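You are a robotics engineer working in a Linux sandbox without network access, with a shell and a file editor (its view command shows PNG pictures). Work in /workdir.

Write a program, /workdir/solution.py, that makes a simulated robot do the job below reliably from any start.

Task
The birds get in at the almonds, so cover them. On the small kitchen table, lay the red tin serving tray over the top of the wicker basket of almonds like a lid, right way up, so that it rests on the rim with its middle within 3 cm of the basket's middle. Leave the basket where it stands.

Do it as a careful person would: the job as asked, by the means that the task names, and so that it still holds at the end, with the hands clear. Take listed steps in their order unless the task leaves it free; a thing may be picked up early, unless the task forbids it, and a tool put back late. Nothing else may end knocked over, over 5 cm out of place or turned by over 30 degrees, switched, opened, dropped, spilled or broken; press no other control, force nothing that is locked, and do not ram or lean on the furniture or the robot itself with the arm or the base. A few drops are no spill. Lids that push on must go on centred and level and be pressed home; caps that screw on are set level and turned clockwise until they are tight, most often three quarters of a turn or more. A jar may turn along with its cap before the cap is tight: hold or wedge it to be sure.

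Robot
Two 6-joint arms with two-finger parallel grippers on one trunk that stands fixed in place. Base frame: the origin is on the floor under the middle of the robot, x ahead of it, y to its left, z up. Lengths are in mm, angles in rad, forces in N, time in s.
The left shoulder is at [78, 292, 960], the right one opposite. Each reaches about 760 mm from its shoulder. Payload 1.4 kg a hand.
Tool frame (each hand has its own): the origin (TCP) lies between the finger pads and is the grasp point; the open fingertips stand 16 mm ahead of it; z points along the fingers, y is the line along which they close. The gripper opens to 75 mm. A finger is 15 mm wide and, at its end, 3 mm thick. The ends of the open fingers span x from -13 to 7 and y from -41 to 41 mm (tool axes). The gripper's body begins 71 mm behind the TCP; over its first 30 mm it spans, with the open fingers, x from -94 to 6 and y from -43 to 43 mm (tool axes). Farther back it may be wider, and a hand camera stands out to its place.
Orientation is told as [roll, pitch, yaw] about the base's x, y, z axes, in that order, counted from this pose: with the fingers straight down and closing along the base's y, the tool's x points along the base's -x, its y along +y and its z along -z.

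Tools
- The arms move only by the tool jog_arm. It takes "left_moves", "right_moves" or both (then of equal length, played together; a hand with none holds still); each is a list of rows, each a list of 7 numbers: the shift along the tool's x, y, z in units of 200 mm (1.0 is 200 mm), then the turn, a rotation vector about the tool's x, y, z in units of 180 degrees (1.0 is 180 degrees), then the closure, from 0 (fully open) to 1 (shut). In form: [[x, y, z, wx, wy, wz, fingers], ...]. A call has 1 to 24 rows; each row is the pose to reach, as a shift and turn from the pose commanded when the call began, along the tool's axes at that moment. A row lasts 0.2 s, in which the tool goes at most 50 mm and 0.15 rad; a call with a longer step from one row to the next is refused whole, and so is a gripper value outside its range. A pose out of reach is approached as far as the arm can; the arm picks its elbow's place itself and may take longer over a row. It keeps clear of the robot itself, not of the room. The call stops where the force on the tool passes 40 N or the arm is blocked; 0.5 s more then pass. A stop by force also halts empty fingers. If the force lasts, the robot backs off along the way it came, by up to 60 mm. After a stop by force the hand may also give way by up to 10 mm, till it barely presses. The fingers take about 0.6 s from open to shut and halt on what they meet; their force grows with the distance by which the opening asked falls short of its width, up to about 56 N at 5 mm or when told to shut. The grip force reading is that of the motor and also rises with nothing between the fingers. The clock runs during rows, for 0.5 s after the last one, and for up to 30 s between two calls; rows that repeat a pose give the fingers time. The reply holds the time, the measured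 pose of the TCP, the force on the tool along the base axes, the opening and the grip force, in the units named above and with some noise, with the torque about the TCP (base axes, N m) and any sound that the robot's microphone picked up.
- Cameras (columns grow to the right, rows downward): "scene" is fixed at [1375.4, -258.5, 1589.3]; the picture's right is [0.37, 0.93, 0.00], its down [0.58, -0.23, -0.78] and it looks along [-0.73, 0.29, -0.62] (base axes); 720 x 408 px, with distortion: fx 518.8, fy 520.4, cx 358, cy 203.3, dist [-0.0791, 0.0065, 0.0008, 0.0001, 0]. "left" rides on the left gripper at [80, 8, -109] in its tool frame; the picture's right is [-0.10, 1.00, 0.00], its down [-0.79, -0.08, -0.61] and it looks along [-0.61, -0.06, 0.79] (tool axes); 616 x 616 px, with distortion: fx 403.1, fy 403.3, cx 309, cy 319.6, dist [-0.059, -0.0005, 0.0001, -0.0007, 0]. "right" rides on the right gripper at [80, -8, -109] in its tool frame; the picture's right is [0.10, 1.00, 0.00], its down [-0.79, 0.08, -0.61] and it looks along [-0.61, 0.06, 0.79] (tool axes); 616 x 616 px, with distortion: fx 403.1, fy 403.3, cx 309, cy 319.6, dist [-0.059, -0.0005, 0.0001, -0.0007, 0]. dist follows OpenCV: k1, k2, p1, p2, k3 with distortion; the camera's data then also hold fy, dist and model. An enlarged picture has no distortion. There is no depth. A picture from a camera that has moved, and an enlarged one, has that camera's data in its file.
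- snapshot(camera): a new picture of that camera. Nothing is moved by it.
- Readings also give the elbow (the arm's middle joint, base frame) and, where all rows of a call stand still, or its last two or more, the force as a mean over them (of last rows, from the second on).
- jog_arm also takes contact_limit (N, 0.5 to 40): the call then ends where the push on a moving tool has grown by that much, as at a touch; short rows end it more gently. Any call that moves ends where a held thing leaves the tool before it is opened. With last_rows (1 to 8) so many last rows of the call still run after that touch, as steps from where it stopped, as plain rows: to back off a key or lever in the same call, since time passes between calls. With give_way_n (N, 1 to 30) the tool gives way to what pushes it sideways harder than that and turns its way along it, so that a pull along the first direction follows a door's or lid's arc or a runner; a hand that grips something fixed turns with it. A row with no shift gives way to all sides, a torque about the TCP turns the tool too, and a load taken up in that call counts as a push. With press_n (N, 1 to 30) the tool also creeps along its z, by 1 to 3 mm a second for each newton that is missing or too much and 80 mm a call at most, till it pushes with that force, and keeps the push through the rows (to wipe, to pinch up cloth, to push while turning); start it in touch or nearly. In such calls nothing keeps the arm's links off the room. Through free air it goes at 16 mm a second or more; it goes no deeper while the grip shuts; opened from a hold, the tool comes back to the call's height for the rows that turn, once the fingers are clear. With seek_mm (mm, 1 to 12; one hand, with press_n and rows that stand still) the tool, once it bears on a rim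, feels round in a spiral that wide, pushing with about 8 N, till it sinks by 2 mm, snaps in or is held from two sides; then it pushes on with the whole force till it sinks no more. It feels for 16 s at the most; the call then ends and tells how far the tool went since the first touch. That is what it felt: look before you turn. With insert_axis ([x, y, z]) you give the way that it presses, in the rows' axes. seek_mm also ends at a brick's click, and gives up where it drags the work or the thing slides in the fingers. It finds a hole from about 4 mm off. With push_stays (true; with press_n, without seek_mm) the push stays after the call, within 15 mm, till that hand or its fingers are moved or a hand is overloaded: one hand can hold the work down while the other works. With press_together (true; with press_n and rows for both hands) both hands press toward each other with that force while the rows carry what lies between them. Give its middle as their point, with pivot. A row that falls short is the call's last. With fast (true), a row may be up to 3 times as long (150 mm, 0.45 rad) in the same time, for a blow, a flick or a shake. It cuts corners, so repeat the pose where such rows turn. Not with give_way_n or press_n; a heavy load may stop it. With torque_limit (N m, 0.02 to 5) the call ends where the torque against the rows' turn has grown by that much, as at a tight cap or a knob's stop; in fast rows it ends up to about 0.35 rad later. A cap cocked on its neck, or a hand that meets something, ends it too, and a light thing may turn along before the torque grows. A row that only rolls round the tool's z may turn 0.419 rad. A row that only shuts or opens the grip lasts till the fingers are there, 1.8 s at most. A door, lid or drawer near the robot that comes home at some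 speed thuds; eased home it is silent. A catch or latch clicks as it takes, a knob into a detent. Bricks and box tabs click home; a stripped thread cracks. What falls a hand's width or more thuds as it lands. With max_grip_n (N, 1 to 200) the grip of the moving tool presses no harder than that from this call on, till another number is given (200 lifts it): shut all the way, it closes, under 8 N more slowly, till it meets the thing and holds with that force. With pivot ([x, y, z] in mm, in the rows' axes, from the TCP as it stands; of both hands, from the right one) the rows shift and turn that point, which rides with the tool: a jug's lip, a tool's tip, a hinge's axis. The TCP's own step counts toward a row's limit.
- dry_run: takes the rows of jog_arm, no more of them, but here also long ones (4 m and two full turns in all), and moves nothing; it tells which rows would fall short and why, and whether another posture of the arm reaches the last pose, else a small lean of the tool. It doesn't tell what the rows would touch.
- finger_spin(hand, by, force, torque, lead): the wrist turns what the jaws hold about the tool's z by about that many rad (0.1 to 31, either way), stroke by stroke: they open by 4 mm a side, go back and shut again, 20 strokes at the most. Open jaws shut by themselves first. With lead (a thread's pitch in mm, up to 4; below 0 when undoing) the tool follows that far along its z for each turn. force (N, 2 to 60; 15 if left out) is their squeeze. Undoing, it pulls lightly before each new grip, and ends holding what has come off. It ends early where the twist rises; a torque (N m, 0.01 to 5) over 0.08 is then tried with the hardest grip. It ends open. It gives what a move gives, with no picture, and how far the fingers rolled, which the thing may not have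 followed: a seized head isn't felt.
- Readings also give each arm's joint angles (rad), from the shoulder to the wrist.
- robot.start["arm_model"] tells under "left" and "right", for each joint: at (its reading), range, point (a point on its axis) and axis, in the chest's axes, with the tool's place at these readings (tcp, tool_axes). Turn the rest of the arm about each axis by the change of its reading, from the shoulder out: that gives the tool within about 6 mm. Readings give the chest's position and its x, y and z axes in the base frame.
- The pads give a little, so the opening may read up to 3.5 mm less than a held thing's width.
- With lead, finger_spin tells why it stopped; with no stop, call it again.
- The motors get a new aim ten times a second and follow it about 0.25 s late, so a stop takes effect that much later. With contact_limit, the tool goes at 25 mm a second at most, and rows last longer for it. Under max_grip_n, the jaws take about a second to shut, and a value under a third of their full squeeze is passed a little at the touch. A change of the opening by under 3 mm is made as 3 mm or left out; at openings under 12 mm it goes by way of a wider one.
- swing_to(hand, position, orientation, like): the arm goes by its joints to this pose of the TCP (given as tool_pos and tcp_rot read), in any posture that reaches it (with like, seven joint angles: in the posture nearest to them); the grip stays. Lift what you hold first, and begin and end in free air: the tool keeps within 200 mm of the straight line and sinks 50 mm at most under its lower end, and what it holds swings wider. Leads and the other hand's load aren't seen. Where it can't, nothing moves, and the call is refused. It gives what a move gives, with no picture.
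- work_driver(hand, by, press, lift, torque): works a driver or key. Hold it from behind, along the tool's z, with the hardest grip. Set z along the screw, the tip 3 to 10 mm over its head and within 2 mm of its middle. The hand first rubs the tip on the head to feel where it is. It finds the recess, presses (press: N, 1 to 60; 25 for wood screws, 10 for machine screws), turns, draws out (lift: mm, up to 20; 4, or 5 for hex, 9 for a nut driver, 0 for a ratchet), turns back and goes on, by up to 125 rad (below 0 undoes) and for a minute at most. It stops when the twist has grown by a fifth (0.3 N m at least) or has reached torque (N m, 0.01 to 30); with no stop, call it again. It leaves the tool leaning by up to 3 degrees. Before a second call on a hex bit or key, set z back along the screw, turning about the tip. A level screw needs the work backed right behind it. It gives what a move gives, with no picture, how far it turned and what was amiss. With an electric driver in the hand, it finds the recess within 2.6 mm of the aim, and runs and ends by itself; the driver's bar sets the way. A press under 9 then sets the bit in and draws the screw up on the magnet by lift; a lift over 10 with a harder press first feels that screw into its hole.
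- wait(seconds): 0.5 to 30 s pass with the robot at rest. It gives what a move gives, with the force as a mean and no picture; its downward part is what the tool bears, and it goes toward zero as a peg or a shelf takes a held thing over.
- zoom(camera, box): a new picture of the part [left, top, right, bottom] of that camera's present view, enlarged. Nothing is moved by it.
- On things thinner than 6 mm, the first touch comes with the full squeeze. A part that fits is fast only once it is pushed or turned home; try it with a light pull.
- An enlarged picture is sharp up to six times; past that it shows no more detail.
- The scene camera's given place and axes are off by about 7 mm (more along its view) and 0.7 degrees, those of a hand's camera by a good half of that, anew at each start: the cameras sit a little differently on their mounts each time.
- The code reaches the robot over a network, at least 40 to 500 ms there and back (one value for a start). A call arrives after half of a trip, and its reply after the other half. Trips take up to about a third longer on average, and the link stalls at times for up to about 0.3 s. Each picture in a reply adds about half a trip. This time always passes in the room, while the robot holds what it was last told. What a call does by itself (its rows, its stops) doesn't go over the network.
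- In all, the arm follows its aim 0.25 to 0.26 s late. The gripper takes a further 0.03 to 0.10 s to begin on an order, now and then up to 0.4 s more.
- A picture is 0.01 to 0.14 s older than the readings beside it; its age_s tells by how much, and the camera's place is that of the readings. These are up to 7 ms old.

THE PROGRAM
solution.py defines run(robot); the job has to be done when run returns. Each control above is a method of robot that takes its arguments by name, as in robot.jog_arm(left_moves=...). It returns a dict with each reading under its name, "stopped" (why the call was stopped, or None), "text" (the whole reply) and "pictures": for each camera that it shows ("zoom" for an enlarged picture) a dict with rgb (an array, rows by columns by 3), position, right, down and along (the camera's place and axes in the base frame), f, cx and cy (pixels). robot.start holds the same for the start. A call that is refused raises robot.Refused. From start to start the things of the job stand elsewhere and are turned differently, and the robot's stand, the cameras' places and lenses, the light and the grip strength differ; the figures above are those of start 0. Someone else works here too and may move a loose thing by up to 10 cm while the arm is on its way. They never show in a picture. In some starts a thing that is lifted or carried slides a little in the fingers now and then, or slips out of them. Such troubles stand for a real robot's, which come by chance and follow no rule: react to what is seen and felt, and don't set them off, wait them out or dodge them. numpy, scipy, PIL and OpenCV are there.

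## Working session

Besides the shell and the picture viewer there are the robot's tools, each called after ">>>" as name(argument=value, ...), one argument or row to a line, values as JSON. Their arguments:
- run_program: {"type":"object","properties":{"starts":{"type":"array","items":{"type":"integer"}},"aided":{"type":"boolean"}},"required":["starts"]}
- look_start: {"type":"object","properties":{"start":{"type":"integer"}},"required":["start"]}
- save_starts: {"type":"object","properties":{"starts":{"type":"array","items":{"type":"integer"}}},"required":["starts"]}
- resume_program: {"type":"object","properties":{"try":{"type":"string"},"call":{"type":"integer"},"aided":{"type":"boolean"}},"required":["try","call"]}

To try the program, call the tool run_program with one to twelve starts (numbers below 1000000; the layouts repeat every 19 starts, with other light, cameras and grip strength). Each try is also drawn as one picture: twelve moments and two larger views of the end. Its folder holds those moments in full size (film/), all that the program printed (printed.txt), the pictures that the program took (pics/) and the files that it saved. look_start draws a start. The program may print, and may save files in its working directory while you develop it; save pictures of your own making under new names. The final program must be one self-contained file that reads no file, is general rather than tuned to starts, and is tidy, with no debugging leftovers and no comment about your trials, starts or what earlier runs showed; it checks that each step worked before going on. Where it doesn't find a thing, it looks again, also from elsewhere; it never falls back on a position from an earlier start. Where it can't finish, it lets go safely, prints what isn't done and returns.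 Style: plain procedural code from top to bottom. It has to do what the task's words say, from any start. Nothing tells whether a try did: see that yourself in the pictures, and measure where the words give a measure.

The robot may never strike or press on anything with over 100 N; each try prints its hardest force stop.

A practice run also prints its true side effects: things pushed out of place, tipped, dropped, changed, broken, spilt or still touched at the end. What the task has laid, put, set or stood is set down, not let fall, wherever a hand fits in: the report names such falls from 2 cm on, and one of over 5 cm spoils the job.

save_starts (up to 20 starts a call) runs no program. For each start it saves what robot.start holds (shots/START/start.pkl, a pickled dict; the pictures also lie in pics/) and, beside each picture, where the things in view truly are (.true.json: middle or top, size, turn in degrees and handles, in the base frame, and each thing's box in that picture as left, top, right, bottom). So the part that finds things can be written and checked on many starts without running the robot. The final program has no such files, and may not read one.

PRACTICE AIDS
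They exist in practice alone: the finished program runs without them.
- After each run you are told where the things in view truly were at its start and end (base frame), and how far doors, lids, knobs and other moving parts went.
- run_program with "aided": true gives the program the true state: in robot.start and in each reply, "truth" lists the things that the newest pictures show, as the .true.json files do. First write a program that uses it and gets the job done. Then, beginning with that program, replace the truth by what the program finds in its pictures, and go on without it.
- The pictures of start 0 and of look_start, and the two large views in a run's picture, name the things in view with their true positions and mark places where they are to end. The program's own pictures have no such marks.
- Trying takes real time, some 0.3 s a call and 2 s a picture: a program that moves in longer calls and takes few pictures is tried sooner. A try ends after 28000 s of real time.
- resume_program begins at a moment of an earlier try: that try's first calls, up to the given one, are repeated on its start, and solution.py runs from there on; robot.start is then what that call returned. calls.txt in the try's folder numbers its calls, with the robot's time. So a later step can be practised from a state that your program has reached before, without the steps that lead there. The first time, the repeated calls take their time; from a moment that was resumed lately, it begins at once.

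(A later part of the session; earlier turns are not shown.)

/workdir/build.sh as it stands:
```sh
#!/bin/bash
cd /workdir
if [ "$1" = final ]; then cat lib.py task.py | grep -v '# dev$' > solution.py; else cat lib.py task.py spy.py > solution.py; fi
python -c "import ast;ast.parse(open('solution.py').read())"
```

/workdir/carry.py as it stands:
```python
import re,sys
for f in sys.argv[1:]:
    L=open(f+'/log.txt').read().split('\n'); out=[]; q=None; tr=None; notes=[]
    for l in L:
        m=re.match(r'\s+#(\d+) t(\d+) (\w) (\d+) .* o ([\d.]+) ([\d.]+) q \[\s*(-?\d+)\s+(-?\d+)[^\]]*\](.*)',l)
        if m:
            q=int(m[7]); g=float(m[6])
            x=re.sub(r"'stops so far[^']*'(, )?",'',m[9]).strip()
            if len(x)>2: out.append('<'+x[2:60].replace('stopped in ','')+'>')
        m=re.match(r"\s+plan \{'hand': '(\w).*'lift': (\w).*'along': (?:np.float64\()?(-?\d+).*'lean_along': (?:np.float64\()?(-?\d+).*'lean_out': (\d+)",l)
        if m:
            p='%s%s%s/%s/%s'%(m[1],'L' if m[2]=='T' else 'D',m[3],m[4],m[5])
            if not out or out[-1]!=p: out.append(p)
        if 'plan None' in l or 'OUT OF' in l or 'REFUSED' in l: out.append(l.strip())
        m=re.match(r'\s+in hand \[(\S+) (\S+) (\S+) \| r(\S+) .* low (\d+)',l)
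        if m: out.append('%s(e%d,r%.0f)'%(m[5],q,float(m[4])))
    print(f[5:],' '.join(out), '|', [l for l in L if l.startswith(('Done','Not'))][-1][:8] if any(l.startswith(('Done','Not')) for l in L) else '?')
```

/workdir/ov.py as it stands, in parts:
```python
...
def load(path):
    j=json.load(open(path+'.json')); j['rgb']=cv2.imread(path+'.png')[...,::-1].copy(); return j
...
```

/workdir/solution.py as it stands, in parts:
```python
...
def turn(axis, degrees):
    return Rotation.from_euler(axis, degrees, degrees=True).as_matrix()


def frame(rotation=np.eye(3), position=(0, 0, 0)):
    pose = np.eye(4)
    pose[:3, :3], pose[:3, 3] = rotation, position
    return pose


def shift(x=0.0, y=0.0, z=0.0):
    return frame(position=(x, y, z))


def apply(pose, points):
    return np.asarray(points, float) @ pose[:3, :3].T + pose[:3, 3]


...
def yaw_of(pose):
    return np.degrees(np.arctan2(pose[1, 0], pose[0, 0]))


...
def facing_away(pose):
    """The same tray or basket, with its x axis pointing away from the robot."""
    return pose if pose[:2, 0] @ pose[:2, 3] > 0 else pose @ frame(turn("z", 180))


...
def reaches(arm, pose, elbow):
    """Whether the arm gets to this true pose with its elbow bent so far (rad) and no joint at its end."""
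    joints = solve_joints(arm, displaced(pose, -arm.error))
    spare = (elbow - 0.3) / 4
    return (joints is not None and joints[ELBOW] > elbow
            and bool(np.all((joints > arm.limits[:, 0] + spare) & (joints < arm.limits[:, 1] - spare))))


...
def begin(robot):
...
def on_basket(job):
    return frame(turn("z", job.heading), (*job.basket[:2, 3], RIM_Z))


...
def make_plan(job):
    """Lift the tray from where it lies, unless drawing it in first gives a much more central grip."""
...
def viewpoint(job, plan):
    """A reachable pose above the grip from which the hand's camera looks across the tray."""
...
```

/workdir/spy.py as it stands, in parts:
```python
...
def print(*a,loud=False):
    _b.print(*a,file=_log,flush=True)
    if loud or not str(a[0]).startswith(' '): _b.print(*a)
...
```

>>> run_program(
  starts=[95,97,100,101,102,103,104,105,108,109,110,112],
  aided=true,
)

```text
start 95: the program ran to its end; ended at 66 s after 45 calls; force stops 0; side effects: none; picture: runs/019_start95/film.png
truly, at the start (base frame, mm): tin serving tray middle [700.0, 21.0, 771.0], turned 135.0 degrees; almond basket middle [502.0, 205.0, 775.0], turned 45.0 degrees; unshelled almond middle [442.0, 196.0, 775.0], turned 45.0 degrees; unshelled almond middle [470.0, 170.0, 775.0], turned 43.0 degrees; unshelled almond middle [479.0, 231.0, 775.0], turned 49.0 degrees; unshelled almond middle [493.0, 148.0, 775.0], turned 49.0 degrees; unshelled almond middle [501.0, 206.0, 775.0], turned 35.0 degrees; unshelled almond middle [511.0, 266.0, 775.0], turned 37.0 degrees; unshelled almond middle [528.0, 182.0, 775.0], turned 49.0 degrees; unshelled almond middle [534.0, 239.0, 775.0], turned 37.0 degrees; unshelled almond middle [560.0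, 213.0, 775.0], turned 54.0 degrees
truly, at the end (base frame, mm): tin serving tray middle [500.0, 208.0, 801.0], turned 135.0 degrees; almond basket middle [502.0, 205.0, 775.0], turned 45.0 degrees
Done: the tray rests on the rim, 3 mm off the basket's middle.

start 97: the program ran to its end; ended at 83 s after 46 calls; force stops 0; side effects: none; picture: runs/019_start97/film.png
truly, at the start (base frame, mm): tin serving tray middle [608.0, -31.0, 771.0], turned 135.0 degrees; almond basket middle [431.0, 205.0, 775.0], turned 45.0 degrees; unshelled almond middle [408.0, 231.0, 775.0], turned 49.0 degrees; unshelled almond middle [371.0, 196.0, 775.0], turned 45.0 degrees; unshelled almond middle [431.0, 206.0, 775.0], turned 35.0 degrees; unshelled almond middle [399.0, 170.0, 775.0], turned 43.0 degrees; unshelled almond middle [440.0, 266.0, 775.0], turned 37.0 degrees; unshelled almond middle [463.0, 239.0, 775.0], turned 37.0 degrees; unshelled almond middle [457.0, 182.0, 775.0], turned 49.0 degrees; unshelled almond middle [423.0, 148.0, 775.0], turned 49.0 degrees; unshelled almond middle [489.0, 213.0, 775.0], turned 54.0 degrees; yellow purse middle [612.0, 329.0, 868.0], turned 100.0 degrees
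truly, at the end (base frame, mm): tin serving tray middle [432.0, 204.0, 801.0], turned 134.0 degrees; almond basket middle [431.0, 205.0, 775.0], turned 45.0 degrees
Done: the tray rests on the rim, 0 mm off the basket's middle.

start 100: the program ran to its end; ended at 101 s after 70 calls; force stops 0; side effects: none; picture: runs/019_start100/film.png
truly, at the start (base frame, mm): tin serving tray middle [684.0, 12.0, 771.0], turned 135.0 degrees; almond basket middle [467.0, 240.0, 775.0], turned 45.0 degrees; unshelled almond middle [406.0, 232.0, 775.0], turned 45.0 degrees; unshelled almond middle [434.0, 205.0, 775.0], turned 43.0 degrees; unshelled almond middle [444.0, 266.0, 775.0], turned 49.0 degrees; unshelled almond middle [458.0, 183.0, 775.0], turned 49.0 degrees; unshelled almond middle [466.0, 242.0, 775.0], turned 35.0 degrees; unshelled almond middle [492.0, 218.0, 775.0], turned 49.0 degrees; unshelled almond middle [475.0, 301.0, 775.0], turned 37.0 degrees; unshelled almond middle [499.0, 274.0, 775.0], turned 37.0 degrees; unshelled almond middle [524.0, 248.0, 775.0], turned 54.0 degrees
truly, at the end (base frame, mm): tin serving tray middle [467.0, 242.0, 801.0], turned 135.0 degrees; almond basket middle [467.0, 240.0, 775.0], turned 45.0 degrees; fridge door middle [254.0, -508.0, 727.0], turned to 0.0 degrees (shut 0.0, open 105.0)
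truly, parts that move: fridge door turns from 0 (shut) to 105 (open) degrees: 0 at the start, 0 to 0 on the way, 0 at the end
Done: the tray rests on the rim, 3 mm off the basket's middle.

start 101: the program ran to its end; ended at 60 s after 40 calls; force stops 0; side effects: none; picture: runs/019_start101/film.png
truly, at the start (base frame, mm): tin serving tray middle [682.0, 109.0, 771.0], turned 135.0 degrees; almond basket middle [502.0, 276.0, 775.0], turned 45.0 degrees; unshelled almond middle [442.0, 267.0, 775.0], turned 45.0 degrees; unshelled almond middle [470.0, 241.0, 775.0], turned 43.0 degrees; unshelled almond middle [479.0, 301.0, 775.0], turned 49.0 degrees; unshelled almond middle [493.0, 218.0, 775.0], turned 49.0 degrees; unshelled almond middle [501.0, 277.0, 775.0], turned 35.0 degrees; unshelled almond middle [511.0, 337.0, 775.0], turned 37.0 degrees; unshelled almond middle [528.0, 253.0, 775.0], turned 49.0 degrees; unshelled almond middle [534.0, 310.0, 775.0], turned 37.0 degrees; unshelled almond middle [560.0, 283.0, 775.0], turned 54.0 degrees; yellow purse middle [682.0, 399.0, 868.0], turned 100.0 degrees
truly, at the end (base frame, mm): tin serving tray middle [504.0, 276.0, 801.0], turned 135.0 degrees; almond basket middle [502.0, 276.0, 775.0], turned 45.0 degrees; fridge door middle [289.0, -473.0, 727.0], turned to 0.0 degrees (shut 0.0, open 105.0)
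truly, parts that move: fridge door turns from 0 (shut) to 105 (open) degrees: 0 at the start, 0 to 0 on the way, 0 at the end
Done: the tray rests on the rim, 2 mm off the basket's middle.

start 102: the program ran to its end; ended at 108 s after 63 calls; force stops 0; side effects: none; picture: runs/019_start102/film.png
truly, at the start (base frame, mm): tin serving tray middle [650.0, -28.0, 771.0], turned 135.0 degrees; almond basket middle [467.0, 240.0, 775.0], turned 45.0 degrees; unshelled almond middle [406.0, 232.0, 775.0], turned 45.0 degrees; unshelled almond middle [434.0, 205.0, 775.0], turned 43.0 degrees; unshelled almond middle [444.0, 266.0, 775.0], turned 49.0 degrees; unshelled almond middle [466.0, 241.0, 775.0], turned 35.0 degrees; unshelled almond middle [458.0, 183.0, 775.0], turned 49.0 degrees; unshelled almond middle [475.0, 301.0, 775.0], turned 37.0 degrees; unshelled almond middle [492.0, 217.0, 775.0], turned 49.0 degrees; unshelled almond middle [499.0, 274.0, 775.0], turned 37.0 degrees; unshelled almond middle [524.0, 248.0, 775.0], turned 54.0 degrees; yellow purse middle [647.0, 364.0, 868.0], turned 100.0 degrees
truly, at the end (base frame, mm): tin serving tray middle [467.0, 244.0, 801.0], turned 136.0 degrees; almond basket middle [467.0, 240.0, 775.0], turned 45.0 degrees; fridge door middle [254.0, -508.0, 727.0], turned to 0.0 degrees (shut 0.0, open 105.0)
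truly, parts that move: fridge door turns from 0 (shut) to 105 (open) degrees: 0 at the start, 0 to 0 on the way, 0 at the end
Done: the tray rests on the rim, 5 mm off the basket's middle.

start 103: the program ran to its end; ended at 56 s after 38 calls; force stops 0; side effects: none; picture: runs/019_start103/film.png
truly, at the start (base frame, mm): tin serving tray middle [660.0, 57.0, 771.0], turned 135.0 degrees; almond basket middle [467.0, 240.0, 775.0], turned 45.0 degrees; unshelled almond middle [406.0, 232.0, 775.0], turned 45.0 degrees; unshelled almond middle [434.0, 205.0, 775.0], turned 43.0 degrees; unshelled almond middle [444.0, 266.0, 775.0], turned 49.0 degrees; unshelled almond middle [458.0, 183.0, 775.0], turned 49.0 degrees; unshelled almond middle [466.0, 242.0, 775.0], turned 35.0 degrees; unshelled almond middle [475.0, 301.0, 775.0], turned 37.0 degrees; unshelled almond middle [492.0, 218.0, 775.0], turned 49.0 degrees; unshelled almond middle [499.0, 274.0, 775.0], turned 37.0 degrees; unshelled almond middle [524.0, 248.0, 775.0], turned 54.0 degrees; yellow purse middle [647.0, 364.0, 868.0], turned 100.0 degrees
truly, at the end (base frame, mm): tin serving tray middle [467.0, 240.0, 801.0], turned 134.0 degrees; almond basket middle [467.0, 240.0, 775.0], turned 45.0 degrees; fridge door middle [254.0, -508.0, 727.0], turned to 0.0 degrees (shut 0.0, open 105.0)
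truly, parts that move: fridge door turns from 0 (shut) to 105 (open) degrees: 0 at the start, 0 to 0 on the way, 0 at the end
Done: the tray rests on the rim, 3 mm off the basket's middle.

start 104: the program ran to its end; ended at 116 s after 73 calls; force stops 0; side effects: none; picture: runs/019_start104/film.png
truly, at the start (base frame, mm): tin serving tray middle [669.0, 7.0, 771.0], turned 135.0 degrees; almond basket middle [431.0, 205.0, 775.0], turned 45.0 degrees; unshelled almond middle [371.0, 196.0, 775.0], turned 45.0 degrees; unshelled almond middle [408.0, 231.0, 775.0], turned 49.0 degrees; unshelled almond middle [399.0, 170.0, 775.0], turned 43.0 degrees; unshelled almond middle [431.0, 206.0, 775.0], turned 35.0 degrees; unshelled almond middle [440.0, 266.0, 775.0], turned 37.0 degrees; unshelled almond middle [423.0, 148.0, 775.0], turned 49.0 degrees; unshelled almond middle [463.0, 239.0, 775.0], turned 37.0 degrees; unshelled almond middle [457.0, 182.0, 775.0], turned 49.0 degrees; unshelled almond middle [489.0, 213.0, 775.0], turned 54.0 degrees; yellow purse middle [612.0, 329.0, 868.0], turned 100.0 degrees
truly, at the end (base frame, mm): tin serving tray middle [432.0, 202.0, 801.0], turned 135.0 degrees; almond basket middle [431.0, 205.0, 775.0], turned 45.0 degrees; yellow purse middle [612.0, 329.0, 868.0], turned 100.0 degrees
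Done: the tray rests on the rim, 2 mm off the basket's middle.

start 105: the program ran to its end; ended at 53 s after 38 calls; force stops 0; side effects: none; picture: runs/019_start105/film.png
truly, at the start (base frame, mm): tin serving tray middle [613.0, 13.0, 771.0], turned 135.0 degrees; almond basket middle [467.0, 240.0, 775.0], turned 45.0 degrees; unshelled almond middle [406.0, 232.0, 775.0], turned 45.0 degrees; unshelled almond middle [434.0, 205.0, 775.0], turned 43.0 degrees; unshelled almond middle [444.0, 266.0, 775.0], turned 49.0 degrees; unshelled almond middle [466.0, 241.0, 775.0], turned 35.0 degrees; unshelled almond middle [458.0, 183.0, 775.0], turned 49.0 degrees; unshelled almond middle [475.0, 301.0, 775.0], turned 37.0 degrees; unshelled almond middle [492.0, 217.0, 775.0], turned 49.0 degrees; unshelled almond middle [499.0, 274.0, 775.0], turned 37.0 degrees; unshelled almond middle [524.0, 248.0, 775.0], turned 54.0 degrees; yellow purse middle [647.0, 364.0, 868.0], turned 100.0 degrees
truly, at the end (base frame, mm): tin serving tray middle [468.0, 241.0, 801.0], turned 135.0 degrees; almond basket middle [467.0, 240.0, 775.0], turned 45.0 degrees; fridge door middle [254.0, -508.0, 727.0], turned to 0.0 degrees (shut 0.0, open 105.0)
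truly, parts that move: fridge door turns from 0 (shut) to 105 (open) degrees: 0 at the start, 0 to 0 on the way, 0 at the end
Done: the tray rests on the rim, 2 mm off the basket's middle.

start 108: the program ran to its end; ended at 56 s after 41 calls; force stops 0; side effects: none; picture: runs/019_start108/film.png
truly, at the start (base frame, mm): tin serving tray middle [598.0, -51.0, 771.0], turned 135.0 degrees; almond basket middle [431.0, 205.0, 775.0], turned 45.0 degrees; unshelled almond middle [371.0, 196.0, 775.0], turned 45.0 degrees; unshelled almond middle [399.0, 170.0, 775.0], turned 43.0 degrees; unshelled almond middle [408.0, 231.0, 775.0], turned 49.0 degrees; unshelled almond middle [423.0, 148.0, 775.0], turned 49.0 degrees; unshelled almond middle [431.0, 206.0, 775.0], turned 35.0 degrees; unshelled almond middle [457.0, 182.0, 775.0], turned 49.0 degrees; unshelled almond middle [440.0, 266.0, 775.0], turned 37.0 degrees; unshelled almond middle [463.0, 239.0, 775.0], turned 37.0 degrees; unshelled almond middle [489.0, 213.0, 775.0], turned 54.0 degrees; yellow purse middle [612.0, 329.0, 868.0], turned 100.0 degrees
truly, at the end (base frame, mm): tin serving tray middle [435.0, 205.0, 801.0], turned 135.0 degrees; almond basket middle [431.0, 205.0, 775.0], turned 45.0 degrees; unshelled almond middle [440.0, 266.0, 775.0], turned 37.0 degrees; unshelled almond middle [408.0, 231.0, 775.0], turned 49.0 degrees; unshelled almond middle [371.0, 196.0, 775.0], turned 45.0 degrees; unshelled almond middle [431.0, 206.0, 775.0], turned 35.0 degrees; unshelled almond middle [463.0, 239.0, 775.0], turned 37.0 degrees; unshelled almond middle [399.0, 170.0, 775.0], turned 43.0 degrees; unshelled almond middle [457.0, 182.0, 775.0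], turned 49.0 degrees; unshelled almond middle [489.0, 213.0, 775.0], turned 54.0 degrees; unshelled almond middle [422.0, 148.0, 775.0], turned 49.0 degrees; yellow purse middle [612.0, 329.0, 868.0], turned 100.0 degrees
Done: the tray rests on the rim, 0 mm off the basket's middle.

start 109: the program ran to its end; ended at 66 s after 38 calls; force stops 0; side effects: none; picture: runs/019_start109/film.png
truly, at the start (base frame, mm): tin serving tray middle [614.0, 34.0, 771.0], turned 135.0 degrees; almond basket middle [431.0, 205.0, 775.0], turned 45.0 degrees; unshelled almond middle [408.0, 231.0, 775.0], turned 49.0 degrees; unshelled almond middle [440.0, 266.0, 775.0], turned 37.0 degrees; unshelled almond middle [371.0, 196.0, 775.0], turned 45.0 degrees; unshelled almond middle [431.0, 206.0, 775.0], turned 35.0 degrees; unshelled almond middle [463.0, 239.0, 775.0], turned 37.0 degrees; unshelled almond middle [399.0, 170.0, 775.0], turned 43.0 degrees; unshelled almond middle [457.0, 182.0, 775.0], turned 49.0 degrees; unshelled almond middle [489.0, 213.0, 775.0], turned 54.0 degrees; unshelled almond middle [423.0, 148.0, 775.0], turned 49.0 degrees; yellow purse middle [612.0, 329.0, 868.0], turned 100.0 degrees
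truly, at the end (base frame, mm): tin serving tray middle [435.0, 205.0, 801.0], turned 135.0 degrees; almond basket middle [431.0, 205.0, 775.0], turned 45.0 degrees; yellow purse middle [612.0, 329.0, 868.0], turned 100.0 degrees
Done: the tray rests on the rim, 4 mm off the basket's middle.

start 110: the program ran to its end; ended at 69 s after 38 calls; force stops 0; side effects: none; picture: runs/019_start110/film.png
truly, at the start (base frame, mm): tin serving tray middle [641.0, 32.0, 771.0], turned 135.0 degrees; almond basket middle [467.0, 240.0, 775.0], turned 45.0 degrees; unshelled almond middle [406.0, 232.0, 775.0], turned 45.0 degrees; unshelled almond middle [444.0, 266.0, 775.0], turned 49.0 degrees; unshelled almond middle [434.0, 205.0, 775.0], turned 43.0 degrees; unshelled almond middle [466.0, 242.0, 775.0], turned 35.0 degrees; unshelled almond middle [458.0, 183.0, 775.0], turned 49.0 degrees; unshelled almond middle [475.0, 301.0, 775.0], turned 37.0 degrees; unshelled almond middle [492.0, 218.0, 775.0], turned 49.0 degrees; unshelled almond middle [499.0, 274.0, 775.0], turned 37.0 degrees; unshelled almond middle [524.0, 248.0, 775.0], turned 54.0 degrees; yellow purse middle [647.0, 364.0, 868.0], turned 100.0 degrees
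truly, at the end (base frame, mm): tin serving tray middle [466.0, 243.0, 801.0], turned 135.0 degrees; almond basket middle [467.0, 240.0, 775.0], turned 45.0 degrees
Done: the tray rests on the rim, 2 mm off the basket's middle.

start 112: the program ran to its end; ended at 59 s after 40 calls; force stops 0; side effects: none; picture: runs/019_start112/film.png
truly, at the start (base frame, mm): tin serving tray middle [619.0, 30.0, 771.0], turned 135.0 degrees; almond basket middle [467.0, 240.0, 775.0], turned 45.0 degrees; unshelled almond middle [406.0, 232.0, 775.0], turned 45.0 degrees; unshelled almond middle [434.0, 205.0, 775.0], turned 43.0 degrees; unshelled almond middle [444.0, 266.0, 775.0], turned 49.0 degrees; unshelled almond middle [466.0, 241.0, 775.0], turned 35.0 degrees; unshelled almond middle [458.0, 183.0, 775.0], turned 49.0 degrees; unshelled almond middle [475.0, 301.0, 775.0], turned 37.0 degrees; unshelled almond middle [492.0, 217.0, 775.0], turned 49.0 degrees; unshelled almond middle [499.0, 274.0, 775.0], turned 37.0 degrees; unshelled almond middle [524.0, 248.0, 775.0], turned 54.0 degrees; yellow purse middle [647.0, 364.0, 868.0], turned 100.0 degrees
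truly, at the end (base frame, mm): tin serving tray middle [468.0, 240.0, 801.0], turned 135.0 degrees; almond basket middle [467.0, 240.0, 775.0], turned 45.0 degrees; fridge door middle [254.0, -508.0, 727.0], turned to 0.0 degrees (shut 0.0, open 105.0)
truly, parts that move: fridge door turns from 0 (shut) to 105 (open) degrees: 0 at the start, 0 to 0 on the way, 0 at the end
Done: the tray rests on the rim, 1 mm off the basket's middle.
```

```bash
cd /workdir; python carry.py runs/019_* | sed 's/ (left hand): the held thing left the tool*/ SLIP/g; s/ (right hand): the held thing left the too*/ SLIP/g'; cat > margins.py <<'EOF'
import re,sys,numpy as np
for f in sys.argv[1:]:
    L=open(f+'/log.txt').read().split('\n'); tr=[];bs=[];si=[];tip=[];alm=[];last=None; F=0
    for l in L:
        m=re.match(r'\s+tray \[.*\] ([\d.]+)',l)
        if m: tr.append(float(m[1]))
        m=re.match(r'\s+basket \[.*\] ([\d.]+) True',l)
        if m: bs.append(float(m[1]))
        m=re.match(r'\s+sight \[.*\] ([\d.]+)',l)
        if m: si.append(float(m[1]))
        m=re.match(r'\s+TRUE alm (\[.*?\])',l)
        if m: alm.append(m[1])
        m=re.match(r'\s+tip \[(.*)\]',l)
        if m: last=[round(float(x)) for x in m[1].split()]
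        m=re.match(r'\s+in hand \[(\S+) (\S+) (\S+)',l)
        if m and last: tip.append('%s>%s,%s,%.0f'%(last,m[1],m[2],float(m[3]))); last=None
    print(f[5:],'tray',min(tr),'basket',bs[:3],'sight',si,'alm',len(set(alm)),' '.join(tip).replace(', ',','))
EOF
python margins.py runs/019_*
```

```text
019_start100 lD80/27/0 lD60/27/0 762(e47,r-27) 761(e78,r-28) lL10/27/0 <row 12 SLIP> 762(e39,r-29) lL0/27/0 lL10/27/0 805(e42,r-27) 804(e54,r-27) 811(e69,r-27) 815(e90,r-27) 810(e107,r-27) 812(e120,r-27) 811(e129,r-27) 798(e132,r-27) 791(e132,r-27) 792(e132,r-27) | Done: th
019_start101 lL40/27/0 lL50/27/0 794(e37,r-27) 809(e39,r-27) 801(e50,r-27) 819(e66,r-27) 812(e88,r-27) 815(e104,r-27) 813(e118,r-28) 812(e123,r-28) 798(e125,r-28) 792(e125,r-28) 792(e125,r-28) | Done: th
019_start102 rD40/27/0 rD0/27/0 761(e43,r-27) 762(e51,r-28) lL20/27/0 lL10/27/0 lL0/27/0 796(e50,r-28) 811(e60,r-28) 813(e74,r-28) 814(e95,r-27) 813(e112,r-27) 811(e126,r-28) 813(e128,r-28) 794(e131,r-27) 791(e132,r-27) 791(e132,r-27) | Done: th
019_start103 lL50/27/0 lL40/27/0 804(e46,r-27) 810(e59,r-27) 810(e72,r-27) 811(e94,r-27) 808(e111,r-27) 808(e125,r-26) 809(e133,r-26) 796(e134,r-26) 792(e135,r-26) 787(e135,r-26) | Done: th
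019_start104 lL50/27/0 lD80/27/0 762(e59,r-28) 763(e86,r-29) lL10/27/0 rL0/0/0 <row 12 SLIP> 762(e43,r-0) rL0/0/0 807(e45,r0) 805(e50,r0) 809(e53,r0) 809(e57,r0) 809(e56,r0) 818(e48,r0) 809(e41,r-0) 796(e43,r0) 791(e43,r-0) | Done: th
019_start105 lL30/27/0 lL10/27/0 803(e47,r-28) 811(e56,r-28) 810(e72,r-28) 816(e91,r-28) 808(e108,r-27) 811(e122,r-27) 811(e131,r-27) 798(e134,r-27) 793(e134,r-27) 792(e134,r-27) | Done: th
019_start108 rL0/0/0 819(e42,r-0) 791(e48,r-0) 813(e45,r-0) 804(e51,r-0) 807(e58,r0) 806(e58,r1) 814(e57,r1) 809(e48,r2) 808(e40,r2) 792(e43,r2) 790(e44,r2) | Done: th
019_start109 lL0/27/0 810(e47,r-27) 804(e55,r-27) 811(e72,r-27) 808(e95,r-27) 813(e111,r-27) 813(e127,r-27) 812(e132,r-27) 795(e134,r-27) 790(e134,r-27) 790(e134,r-27) | Done: th
019_start110 lL30/27/0 lL20/27/0 802(e43,r-27) 806(e55,r-27) 813(e71,r-27) 815(e93,r-27) 813(e110,r-27) 815(e123,r-27) 810(e134,r-27) 797(e136,r-27) 794(e136,r-27) 794(e136,r-27) | Done: th
019_start112 lL10/27/0 lL0/27/0 818(e37,r-28) 793(e51,r-28) 801(e52,r-27) 815(e66,r-27) 815(e90,r-27) 811(e107,r-27) 809(e120,r-27) 810(e129,r-27) 797(e131,r-27) 791(e131,r-27) 793(e130,r-27) | Done: th
019_start95 lD80/27/0 lL80/27/0 811(e40,r-27) 797(e53,r-27) 810(e69,r-28) 815(e91,r-28) 813(e108,r-28) 811(e121,r-28) 812(e131,r-27) 797(e134,r-27) 790(e134,r-28) 790(e134,r-27) | Done: th
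019_start97 rD0/27/0 rL0/14/0 lL40/27/0 lL20/27/0 801(e42,r-27) 809(e46,r-27) 812(e64,r-27) 814(e88,r-27) 812(e107,r-27) 811(e122,r-27) 813(e134,r-27) 796(e136,r-27) 794(e136,r-27) 795(e136,r-27) | Done: th
019_start100 tray 0.82 basket [0.85, 0.94, 0.95] sight [0.74, 0.48, 0.76, 0.4, 0.7, 0.4] alm 1 [-107,58,8]>-109,57,8 [-106,8,9]>-101,-8,71 [-107,7,8]>-108,7,10
019_start101 tray 0.8 basket [0.99, 0.88, 0.88] sight [0.86, 0.5] alm 1 [-108,48,10]>-107,46,12
019_start102 tray 0.8 basket [0.98, 0.96] sight [0.79, 0.42, 0.75, 0.68, 0.42] alm 1 [-109,0,6]>-105,2,8 [-109,0,9]>-105,-1,13
019_start103 tray 0.92 basket [0.96, 0.98] sight [0.78, 0.47] alm 1 [-107,40,8]>-106,39,9
019_start104 tray 0.76 basket [0.97, 0.97] sight [0.82, 0.55, 0.79, 0.76, 0.38, 0.76, 0.4] alm 1 [-106,79,9]>-110,80,10 [-107,-1,6]>-92,-3,63 [-108,-2,5]>-106,-3,7
019_start105 tray 0.8 basket [0.97, 0.98] sight [0.72, 0.38] alm 1 [-108,10,10]>-106,8,13
019_start108 tray 0.84 basket [0.9, 0.97] sight [0.79, 0.38] alm 1 [-106,-1,7]>-108,-2,7
019_start109 tray 0.9 basket [0.99, 0.99] sight [0.81, 0.38] alm 1 [-108,-1,9]>-107,-1,9
019_start110 tray 0.85 basket [0.98, 0.98] sight [0.8, 0.4] alm 1 [-108,20,8]>-105,20,10
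019_start112 tray 0.79 basket [0.7, 0.97, 0.98] sight [0.78, 0.4] alm 1 [-106,-3,10]>-108,-3,12
019_start95 tray 0.7 basket [0.85, 0.97] sight [0.68, 0.82, 0.53] alm 1 [-106,79,9]>-106,79,10
019_start97 tray 0.81 basket [0.95, 0.96] sight [0.56, 0.75, 0.43] alm 1 [-107,17,9]>-107,18,6
```

```bash
cd /workdir; cat > t15.py <<'EOF'
from solution import *
import pickle,json,time,builtins,solution,sys
from multiprocessing import Pool
solution.print=lambda *a:None
def f(job,p): return '%s%s%d/%d/%d%s'%(p.hand[0],'L' if p.lift else 'D',p.along,p.lean_along,p.lean_out,'' if reaches(job.arms[p.hand],viewpoint(job,p),0.5) else '!') if p else 'NONE'
def one(i):
    s=pickle.load(open(f'shots/{i}/start.pkl','rb')); job=begin(SimpleNamespace(start=s)); th=json.load(open(f'shots/{i}/pics/000_scene.true.json'))['things']
    T=facing_away(frame(turn('z',th[0]['yaw']-90),(*th[0]['centre'][:2],760))); job.basket=frame(turn('z',th[1]['yaw']),(*th[1]['centre'][:2],760)); job.heading=yaw_of(T)
    out=[]
    for a in (45,0,-30,-60,-90,-135,180):
        job.tray=T@shift(100*np.cos(np.radians(a)),100*np.sin(np.radians(a))); out.append(f(job,make_plan(job)))
    return '%d %s '%(i,apply(np.linalg.inv(on_basket(job)),T[:3,3])[:2].round())+' '.join(out)
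for l in Pool(4).map(one,range(19)): builtins.print(l)
EOF
nproc; time python t15.py; cat t9.py; for r in runs/01[0-9]_*; do grep -h "TRUE tin" $r/log.txt 2>/dev/null | head -2 | tr -d '[],' | awk -v r=$r 'NR==1{x=$3;y=$4}NR==2{dx=$3-x;dy=$4-y; if (dx*dx+dy*dy>200 && $5==771) print r,dx,dy,"yaw",$6}'; done
```

```text
2
0 [  10. -270.] lL40/27/0 lD120/27/0 lD120/27/24 NONE rD20/27/24 rD60/27/0 lL70/27/0
1 [ -16. -264.] rL0/0/0 rL0/0/0 rL0/0/0 rL0/0/0 rL0/0/0 rL0/0/0 rL0/0/0
2 [ -42. -292.] lL0/27/0 lD40/27/0 lD100/27/0 rD20/27/8 rD0/27/0 rL0/0/0 rL0/0/0
3 [ -49. -308.] lL0/27/0 lD60/27/0 lD120/27/0 rD20/27/8 rD0/27/0 rL10/0/0 rL0/0/0
4 [ -68. -314.] lL0/27/0 lD60/27/0 rD20/27/8 rD60/27/0 rD0/27/0 rL0/0/0 rL0/0/0
5 [  -8. -315.] lL30/27/0 lD100/27/0 lD120/27/16 rD80/27/24 rD40/27/16 rD20/27/0 rD0/27/0
6 [   9. -245.] lL0/27/0 lD80/27/0 lD120/27/0 lD120/27/0 lD120/27/0 lD60/27/0 lL0/27/0
7 [ -60. -319.] lL20/27/0 lD80/27/0 lD120/27/8 rD40/27/16 rD20/27/8 rD0/27/0 rD0/27/0
8 [   7. -266.] lL0/27/0 lD60/27/0 lD100/27/0 lD120/27/0 lD120/27/0 rD0/27/0 lL10/27/0
9 [  28. -308.] lL20/27/0 lD100/27/0 lD120/27/8 rD40/27/24 rD0/27/16 rD0/27/0 rL0/0/0
10 [ -57. -264.] lL0/27/0 lL40/27/0 lD80/27/0 lD100/27/0 rD60/27/0 rD0/27/0 lL10/27/0
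11 [ -69. -267.] lL0/27/0 lD60/27/0 lD100/27/0 lD120/27/0 lD120/27/0 lD80/27/0 lL10/27/0
12 [   5. -250.] lL20/27/0 lD100/27/0 lD120/27/8 rD100/27/24 rD60/27/16 rD40/27/0 lL50/27/0
13 [ -63. -299.] lL0/27/0 lD60/27/0 lD100/27/0 rD60/27/0 rD0/27/0 rL0/0/0 rL0/0/0
14 [   8. -250.] lL0/27/0 lL30/27/0 lD60/27/0 lD100/27/0 rD0/27/8 rL30/0/0 rL0/0/0
15 [ -24. -270.] lL0/27/0 lD60/27/0 lD100/27/0 lD120/27/0 lD120/27/0 rD0/27/0 lL20/27/0
16 [   4. -244.] lL40/27/0 lD120/27/0 lD120/27/16 NONE NONE lD120/27/0 lL50/27/0
17 [ -41. -256.] lL0/27/0 lL40/27/0 lD80/27/0 lD100/27/0 rD0/27/8 rD0/27/0 lL0/27/0
18 [ -74. -246.] lL0/27/0 lL40/27/0 lD80/27/0 lD100/27/0 lD100/27/0 lD60/27/0 lL0/27/0
from solution import *
import pickle,json,time,builtins
E=[]
for i in range(0,59):
    s=pickle.load(open(f'shots/{i}/start.pkl','rb')); job=begin(SimpleNamespace(start=s)); th=json.load(open(f'shots/{i}/pics/000_scene.true.json'))['things']
    v=make_view(s['pictures']['scene'],job.scene_pose,job.scene_gains); t0=time.time()
    T,seen=find_tray(v); t1=time.time(); v.pose=levelled(T,TABLE_Z)@np.linalg.inv(T)@v.pose; B,bs=find_basket(v); t2=time.time()
    E.append(np.r_[(B[:2,3]-th[1]['centre'][:2])-(T[:2,3]-th[0]['centre'][:2]),yaw_of(B)-th[1]['yaw'],seen*100,bs*100,T[:2,3]-th[0]['centre'][:2],tilt_of(T)])
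E=np.array(E); builtins.print(E.mean(0),E.std(0),E.min(0),E.max(0),t1-t0,t2-t1,sep='\n')
runs/010_start1 30 7 yaw 90.0
runs/010_start6 68 9 yaw 135.0
runs/011_start16 -10 -68 yaw 135.0
runs/012_start17 74 40 yaw 136.0
runs/014_start9 -82 23 yaw 134.0
runs/015_start12 -32 -55 yaw 135.0
runs/016_start1 -32 23 yaw 90.0
runs/019_start100 -27 -25 yaw 136.0
runs/019_start95 -37 -52 yaw 135.0
runs/019_start97 25 78 yaw 135.0
real	0m24.252s
user	0m44.049s
sys	0m0.178s
```

>>> save_starts(
  starts=[200,201,202,203,204,205,206,207,208,209,210,211,212,213,214,215,216,217,218,219],
)

```text
shots/200: start.pkl, pics/000_scene.true.json, pics/000_right.true.json, pics/000_left.true.json
shots/201: start.pkl, pics/000_scene.true.json, pics/000_right.true.json, pics/000_left.true.json
shots/202: start.pkl, pics/000_scene.true.json, pics/000_right.true.json, pics/000_left.true.json
shots/203: start.pkl, pics/000_scene.true.json, pics/000_right.true.json, pics/000_left.true.json
shots/204: start.pkl, pics/000_scene.true.json, pics/000_right.true.json, pics/000_left.true.json
shots/205: start.pkl, pics/000_scene.true.json, pics/000_right.true.json, pics/000_left.true.json
shots/206: start.pkl, pics/000_scene.true.json, pics/000_right.true.json, pics/000_left.true.json
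shots/207: start.pkl, pics/000_scene.true.json, pics/000_right.true.json, pics/000_left.true.json
shots/208: start.pkl, pics/000_scene.true.json, pics/000_right.true.json, pics/000_left.true.json
shots/209: start.pkl, pics/000_scene.true.json, pics/000_right.true.json, pics/000_left.true.json
shots/210: start.pkl, pics/000_scene.true.json, pics/000_right.true.json, pics/000_left.true.json
shots/211: start.pkl, pics/000_scene.true.json, pics/000_right.true.json, pics/000_left.true.json
shots/212: start.pkl, pics/000_scene.true.json, pics/000_right.true.json, pics/000_left.true.json
shots/213: start.pkl, pics/000_scene.true.json, pics/000_right.true.json, pics/000_left.true.json
shots/214: start.pkl, pics/000_scene.true.json, pics/000_right.true.json, pics/000_left.true.json
shots/215: start.pkl, pics/000_scene.true.json, pics/000_right.true.json, pics/000_left.true.json
shots/216: start.pkl, pics/000_scene.true.json, pics/000_right.true.json, pics/000_left.true.json
shots/217: start.pkl, pics/000_scene.true.json, pics/000_right.true.json, pics/000_left.true.json
shots/218: start.pkl, pics/000_scene.true.json, pics/000_right.true.json, pics/000_left.true.json
shots/219: start.pkl, pics/000_scene.true.json, pics/000_right.true.json, pics/000_left.true.json
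```

>>> save_starts(
  starts=[220,221,222,223,224,225,226,227,228,229,230,231,232,233,234,235,236,237,238,239],
)

```text
shots/220: start.pkl, pics/000_scene.true.json, pics/000_right.true.json, pics/000_left.true.json
shots/221: start.pkl, pics/000_scene.true.json, pics/000_right.true.json, pics/000_left.true.json
shots/222: start.pkl, pics/000_scene.true.json, pics/000_right.true.json, pics/000_left.true.json
shots/223: start.pkl, pics/000_scene.true.json, pics/000_right.true.json, pics/000_left.true.json
shots/224: start.pkl, pics/000_scene.true.json, pics/000_right.true.json, pics/000_left.true.json
shots/225: start.pkl, pics/000_scene.true.json, pics/000_right.true.json, pics/000_left.true.json
shots/226: start.pkl, pics/000_scene.true.json, pics/000_right.true.json, pics/000_left.true.json
shots/227: start.pkl, pics/000_scene.true.json, pics/000_right.true.json, pics/000_left.true.json
shots/228: start.pkl, pics/000_scene.true.json, pics/000_right.true.json, pics/000_left.true.json
shots/229: start.pkl, pics/000_scene.true.json, pics/000_right.true.json, pics/000_left.true.json
shots/230: start.pkl, pics/000_scene.true.json, pics/000_right.true.json, pics/000_left.true.json
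shots/231: start.pkl, pics/000_scene.true.json, pics/000_right.true.json, pics/000_left.true.json
shots/232: start.pkl, pics/000_scene.true.json, pics/000_right.true.json, pics/000_left.true.json
shots/233: start.pkl, pics/000_scene.true.json, pics/000_right.true.json, pics/000_left.true.json
shots/234: start.pkl, pics/000_scene.true.json, pics/000_right.true.json, pics/000_left.true.json
shots/235: start.pkl, pics/000_scene.true.json, pics/000_right.true.json, pics/000_left.true.json
shots/236: start.pkl, pics/000_scene.true.json, pics/000_right.true.json, pics/000_left.true.json
shots/237: start.pkl, pics/000_scene.true.json, pics/000_right.true.json, pics/000_left.true.json
shots/238: start.pkl, pics/000_scene.true.json, pics/000_right.true.json, pics/000_left.true.json
shots/239: start.pkl, pics/000_scene.true.json, pics/000_right.true.json, pics/000_left.true.json
```

```bash
cd /workdir; sed -i 's/for i in range(0,59):/for i in range(200,240):/' t9.py; python t9.py; ./build.sh; cat >> solution.py <<'EOF'

_mp=make_plan
_n=[0]
def make_plan(job):
    p=_mp(job)
    if job.first_held is None:
        far=job.tray[0,3]>690
        p=SimpleNamespace(hand='left' if far else 'right',lift=False,along=120. if far else -40.,lean_along=27. if far else -27.,lean_out=16 if far else 24)
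        print('  plan',vars(p))
    return p
EOF
```

```text
[ 3.8 -1.8 -0.4 87.5 91.1  2.6 -0.9  0.8]
[ 1.9  2.1  0.6 10.2  8.1 10.7  6.3  0.4]
[ -0.6  -6.5  -2.   63.5  68.8 -18.7 -12.7   0.1]
[  8.8   4.2   1.1 100.   99.1  26.5  16.5   1.6]
0.43161773681640625
0.23490071296691895
```

>>> run_program(
  starts=[19,24],
  aided=true,
)

```text
start 19: the program ran to its end; ended at 35 s after 26 calls; force stops 0; side effects: serving tray lies in almond basket, not on its rim; picture: runs/022_start19/film.png
truly, at the start (base frame, mm): tin serving tray middle [700.0, 21.0, 771.0], turned 135.0 degrees; almond basket middle [502.0, 205.0, 775.0], turned 45.0 degrees; unshelled almond middle [442.0, 196.0, 775.0], turned 45.0 degrees; unshelled almond middle [479.0, 231.0, 775.0], turned 49.0 degrees; unshelled almond middle [470.0, 170.0, 775.0], turned 43.0 degrees; unshelled almond middle [501.0, 206.0, 775.0], turned 35.0 degrees; unshelled almond middle [511.0, 266.0, 775.0], turned 37.0 degrees; unshelled almond middle [493.0, 148.0, 775.0], turned 49.0 degrees; unshelled almond middle [534.0, 239.0, 775.0], turned 37.0 degrees; unshelled almond middle [528.0, 182.0, 775.0], turned 49.0 degrees; unshelled almond middle [560.0, 213.0, 775.0], turned 54.0 degrees; yellow purse middle [682.0, 329.0, 868.0], turned 100.0 degrees
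truly, at the end (base frame, mm): tin serving tray middle [640.0, -16.0, 771.0], turned 135.0 degrees; almond basket middle [502.0, 205.0, 775.0], turned 45.0 degrees; unshelled almond middle [442.0, 196.0, 775.0], turned 45.0 degrees; unshelled almond middle [479.0, 231.0, 775.0], turned 49.0 degrees; unshelled almond middle [511.0, 266.0, 775.0], turned 37.0 degrees; unshelled almond middle [501.0, 206.0, 775.0], turned 35.0 degrees; unshelled almond middle [470.0, 170.0, 775.0], turned 43.0 degrees; unshelled almond middle [534.0, 239.0, 775.0], turned 37.0 degrees; unshelled almond middle [493.0, 148.0, 775.0], turned 49.0 degrees; unshelled almond middle [528.0, 182.0, 775.0], turned 49.0 degrees; unshelled almond middle [560.0, 213.0, 775.0], turned 54.0 degrees
Not done: the tray does not lie level on the middle of the basket.

start 24: the program ran to its end; ended at 25 s after 20 calls; force stops 0; side effects: serving tray lies in almond basket, not on its rim; picture: runs/022_start24/film.png
truly, at the start (base frame, mm): tin serving tray middle [684.0, 12.0, 771.0], turned 135.0 degrees; almond basket middle [467.0, 240.0, 775.0], turned 45.0 degrees; unshelled almond middle [406.0, 232.0, 775.0], turned 45.0 degrees; unshelled almond middle [434.0, 205.0, 775.0], turned 43.0 degrees; unshelled almond middle [458.0, 183.0, 775.0], turned 49.0 degrees; unshelled almond middle [444.0, 266.0, 775.0], turned 49.0 degrees; unshelled almond middle [466.0, 242.0, 775.0], turned 35.0 degrees; unshelled almond middle [492.0, 218.0, 775.0], turned 49.0 degrees; unshelled almond middle [475.0, 301.0, 775.0], turned 37.0 degrees; unshelled almond middle [499.0, 274.0, 775.0], turned 37.0 degrees; unshelled almond middle [524.0, 248.0, 775.0], turned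 54.0 degrees
truly, at the end (base frame, mm): tin serving tray middle [684.0, 12.0, 771.0], turned 135.0 degrees; almond basket middle [467.0, 240.0, 775.0], turned 45.0 degrees; unshelled almond middle [406.0, 232.0, 775.0], turned 45.0 degrees; unshelled almond middle [444.0, 266.0, 775.0], turned 49.0 degrees; unshelled almond middle [475.0, 301.0, 775.0], turned 37.0 degrees; unshelled almond middle [466.0, 242.0, 775.0], turned 35.0 degrees; unshelled almond middle [434.0, 205.0, 775.0], turned 43.0 degrees; unshelled almond middle [499.0, 274.0, 775.0], turned 37.0 degrees; unshelled almond middle [458.0, 183.0, 775.0], turned 49.0 degrees; unshelled almond middle [492.0, 218.0, 775.0], turned 49.0 degrees; unshelled almond middle [524.0, 248.0, 775.0], turned 54.0 degrees; fridge door middle [254.0, -508.0, 727.0], turned to 0.0 degrees (shut 0.0, open 105.0)
truly, parts that move: fridge door turns from 0 (shut) to 105 (open) degrees: 0 at the start, 0 to 0 on the way, 0 at the end
Not done: the tray does not lie level on the middle of the basket.
```

```bash
cd /workdir; for r in 022_start19 022_start24; do grep -E "TRUE|sight|tray|plan|#|tip|steer|in hand|OUT|short|extra" runs/$r/log.txt | grep -v yel | sed 's/  */ /g; s/\.0\b//g; s/np\.float64//g' | cut -c1-130 | head -48; echo; done
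```

```text
 TRUE tin [700, 21, 771] 135 0 [760, 782]
 TRUE alm [502, 205, 775] 45 0 [760, 790]
 tray [704 21 753.3 | r0.3 p0.2 y44.3] 1
 plan {'hand': 'left', 'lift': False, 'along': (80), 'lean_along': (27), 'lean_out': 0}
 plan {'hand': 'left', 'lift': False, 'along': 120, 'lean_along': 27, 'lean_out': 16}
 #3 t4 r 8 [ 224 -158 998] [-0.2 -0.4 0.2] F [2 3 1] o 75.1 0.1 q [104 79 34] 
 view extra 0.1
 #4 t8 l 12 [506 88 906] [ 18. -12.5 -23.9] F [-7 5 -1] o 75.1 0.1 q [33 77 7] 
 tray [705 21 760.2 | r-0 p0.1 y44.4] 1
 sight [697 21 755.8 | r-0.4 p2 y45.9] 0.68
 plan {'hand': 'left', 'lift': False, 'along': (80), 'lean_along': (27), 'lean_out': 0}
 plan {'hand': 'left', 'lift': False, 'along': 120, 'lean_along': 27, 'lean_out': 16}
 #7 t13 l 16 [507 43 815] [ 15.8 -25.8 -50.7] F [ 3 -1 -1] o 30 0.1 q [ 82 23 -15] 
 TRUE tin [640, -16, 771] 135 0 [760, 782]
 tray [644 -15 760.4 | r-0 p0.7 y43.9] 0.94
 #9 t17 l 10 [476 53 871] [ 15.7 -26.1 -51. ] F [ 4 -2 -1] o 30 0 q [ 88 28 -14] 
 tray [645 -15 761 | r-0.3 p0.3 y43.9] 1
 plan {'hand': 'left', 'lift': True, 'along': (50), 'lean_along': (27), 'lean_out': 0}
 plan {'hand': 'right', 'lift': False, 'along': -40, 'lean_along': -27, 'lean_out': 24}
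 #11 t22 l 19 [ 243 418 1016] [-1.9 1. 1.4] F [-2 -3 -2] o 74.7 0 q [ 97 85 -27] 
 view extra 1.5
 OUT OF REACH
 tray [645 -15 760.8 | r-0.2 p0.4 y43.9] 1
 plan {'hand': 'left', 'lift': True, 'along': (50), 'lean_along': (27), 'lean_out': 0}
 plan {'hand': 'right', 'lift': False, 'along': -40, 'lean_along': -27, 'lean_out': 24}
 view extra 1.5
 OUT OF REACH
 tray [645 -15 760.8 | r-0.2 p0.4 y43.9] 1
 plan {'hand': 'left', 'lift': True, 'along': (50), 'lean_along': (27), 'lean_out': 0}
 plan {'hand': 'right', 'lift': False, 'along': -40, 'lean_along': -27, 'lean_out': 24}
 view extra 1.5
 OUT OF REACH
 tray [645 -15 760.7 | r-0.2 p0.4 y43.9] 1
 plan {'hand': 'left', 'lift': True, 'along': (50), 'lean_along': (27), 'lean_out': 0}
 plan {'hand': 'right', 'lift': False, 'along': -40, 'lean_along': -27, 'lean_out': 24}
 view extra 1.5
 OUT OF REACH
 tray [645 -15 760.8 | r-0.2 p0.4 y43.9] 1
 plan {'hand': 'left', 'lift': True, 'along': (50), 'lean_along': (27), 'lean_out': 0}
 plan {'hand': 'right', 'lift': False, 'along': -40, 'lean_along': -27, 'lean_out': 24}
 view extra 1.5
 OUT OF REACH
 tray [645 -15 761 | r-0.2 p0.3 y43.9] 1
 plan {'hand': 'left', 'lift': True, 'along': (50), 'lean_along': (27), 'lean_out': 0}
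 plan {'hand': 'right', 'lift': False, 'along': -40, 'lean_along': -27, 'lean_out': 24}
 view extra 1.5
 OUT OF REACH
 tray [645 -15 760.9 | r-0.3 p0.4 y43.9] 1

 TRUE tin [684, 12, 771] 135 0 [760, 782]
 TRUE alm [467, 240, 775] 45 0 [760, 790]
 tray [683 16 755.3 | r0.5 p0.6 y44.8] 0.98
 plan {'hand': 'left', 'lift': False, 'along': (60), 'lean_along': (27), 'lean_out': 0}
 plan {'hand': 'right', 'lift': False, 'along': -40, 'lean_along': -27, 'lean_out': 24}
 #3 t5 l 12 [ 249 419 1019] [ 0.1 0.2 -0.1] F [-2 -2 -2] o 75.1 0 q [ 97 84 -27] 
 view extra 1.5
 OUT OF REACH
 tray [683 16 759.7 | r0 p0.1 y44.7] 0.98
 plan {'hand': 'left', 'lift': False, 'along': (60), 'lean_along': (27), 'lean_out': 0}
 plan {'hand': 'right', 'lift': False, 'along': -40, 'lean_along': -27, 'lean_out': 24}
 view extra 1.5
 OUT OF REACH
 tray [683 16 759.6 | r-0 p0.1 y44.7] 0.98
 plan {'hand': 'left', 'lift': False, 'along': (60), 'lean_along': (27), 'lean_out': 0}
 plan {'hand': 'right', 'lift': False, 'along': -40, 'lean_along': -27, 'lean_out': 24}
 view extra 1.5
 OUT OF REACH
 tray [683 16 759.5 | r-0 p0.1 y44.7] 0.98
 plan {'hand': 'left', 'lift': False, 'along': (60), 'lean_along': (27), 'lean_out': 0}
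 plan {'hand': 'right', 'lift': False, 'along': -40, 'lean_along': -27, 'lean_out': 24}
 view extra 1.5
 OUT OF REACH
 tray [683 16 759.6 | r-0 p0.1 y44.7] 0.98
 plan {'hand': 'left', 'lift': False, 'along': (60), 'lean_along': (27), 'lean_out': 0}
 plan {'hand': 'right', 'lift': False, 'along': -40, 'lean_along': -27, 'lean_out': 24}
 view extra 1.5
 OUT OF REACH
 tray [683 16 759.8 | r0 p0.1 y44.7] 0.98
 plan {'hand': 'left', 'lift': False, 'along': (60), 'lean_along': (27), 'lean_out': 0}
 plan {'hand': 'right', 'lift': False, 'along': -40, 'lean_along': -27, 'lean_out': 24}
 view extra 1.5
 OUT OF REACH
 tray [683 16 759.7 | r0 p0.1 y44.7] 0.98
 plan {'hand': 'left', 'lift': False, 'along': (60), 'lean_along': (27), 'lean_out': 0}
 plan {'hand': 'right', 'lift': False, 'along': -40, 'lean_along': -27, 'lean_out': 24}
 view extra 1.5
 OUT OF REACH
 tray [683 16 759.6 | r0 p0.1 y44.7] 0.98
 plan {'hand': 'left', 'lift': False, 'along': (60), 'lean_along': (27), 'lean_out': 0}
 plan {'hand': 'right', 'lift': False, 'along': -40, 'lean_along': -27, 'lean_out': 24}
 view extra 1.5
 OUT OF REACH
 tray [683 16 759.7 | r0 p0.1 y44.7] 0.98
 plan {'hand': 'left', 'lift': False, 'along': (60), 'lean_along': (27), 'lean_out': 0}
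 plan {'hand': 'right', 'lift': False, 'along': -40, 'lean_along': -27, 'lean_out': 24}
 view extra 1.5
 OUT OF REACH
```

```bash
cd /workdir; ./build.sh; cat >> solution.py <<'EOF'

_mp=make_plan
def make_plan(job):
    p=_mp(job)
    if job.first_held is None:
        p=SimpleNamespace(hand='left',lift=False,along=120.,lean_along=27.,lean_out=16 if job.basket[0,3]>490 else 24)
        if job.basket[0,3]<450: p=SimpleNamespace(hand='right',lift=False,along=-60.,lean_along=-27.,lean_out=16)
        print('  plan',vars(p))
    return p
EOF
```

```text
(no output)
```

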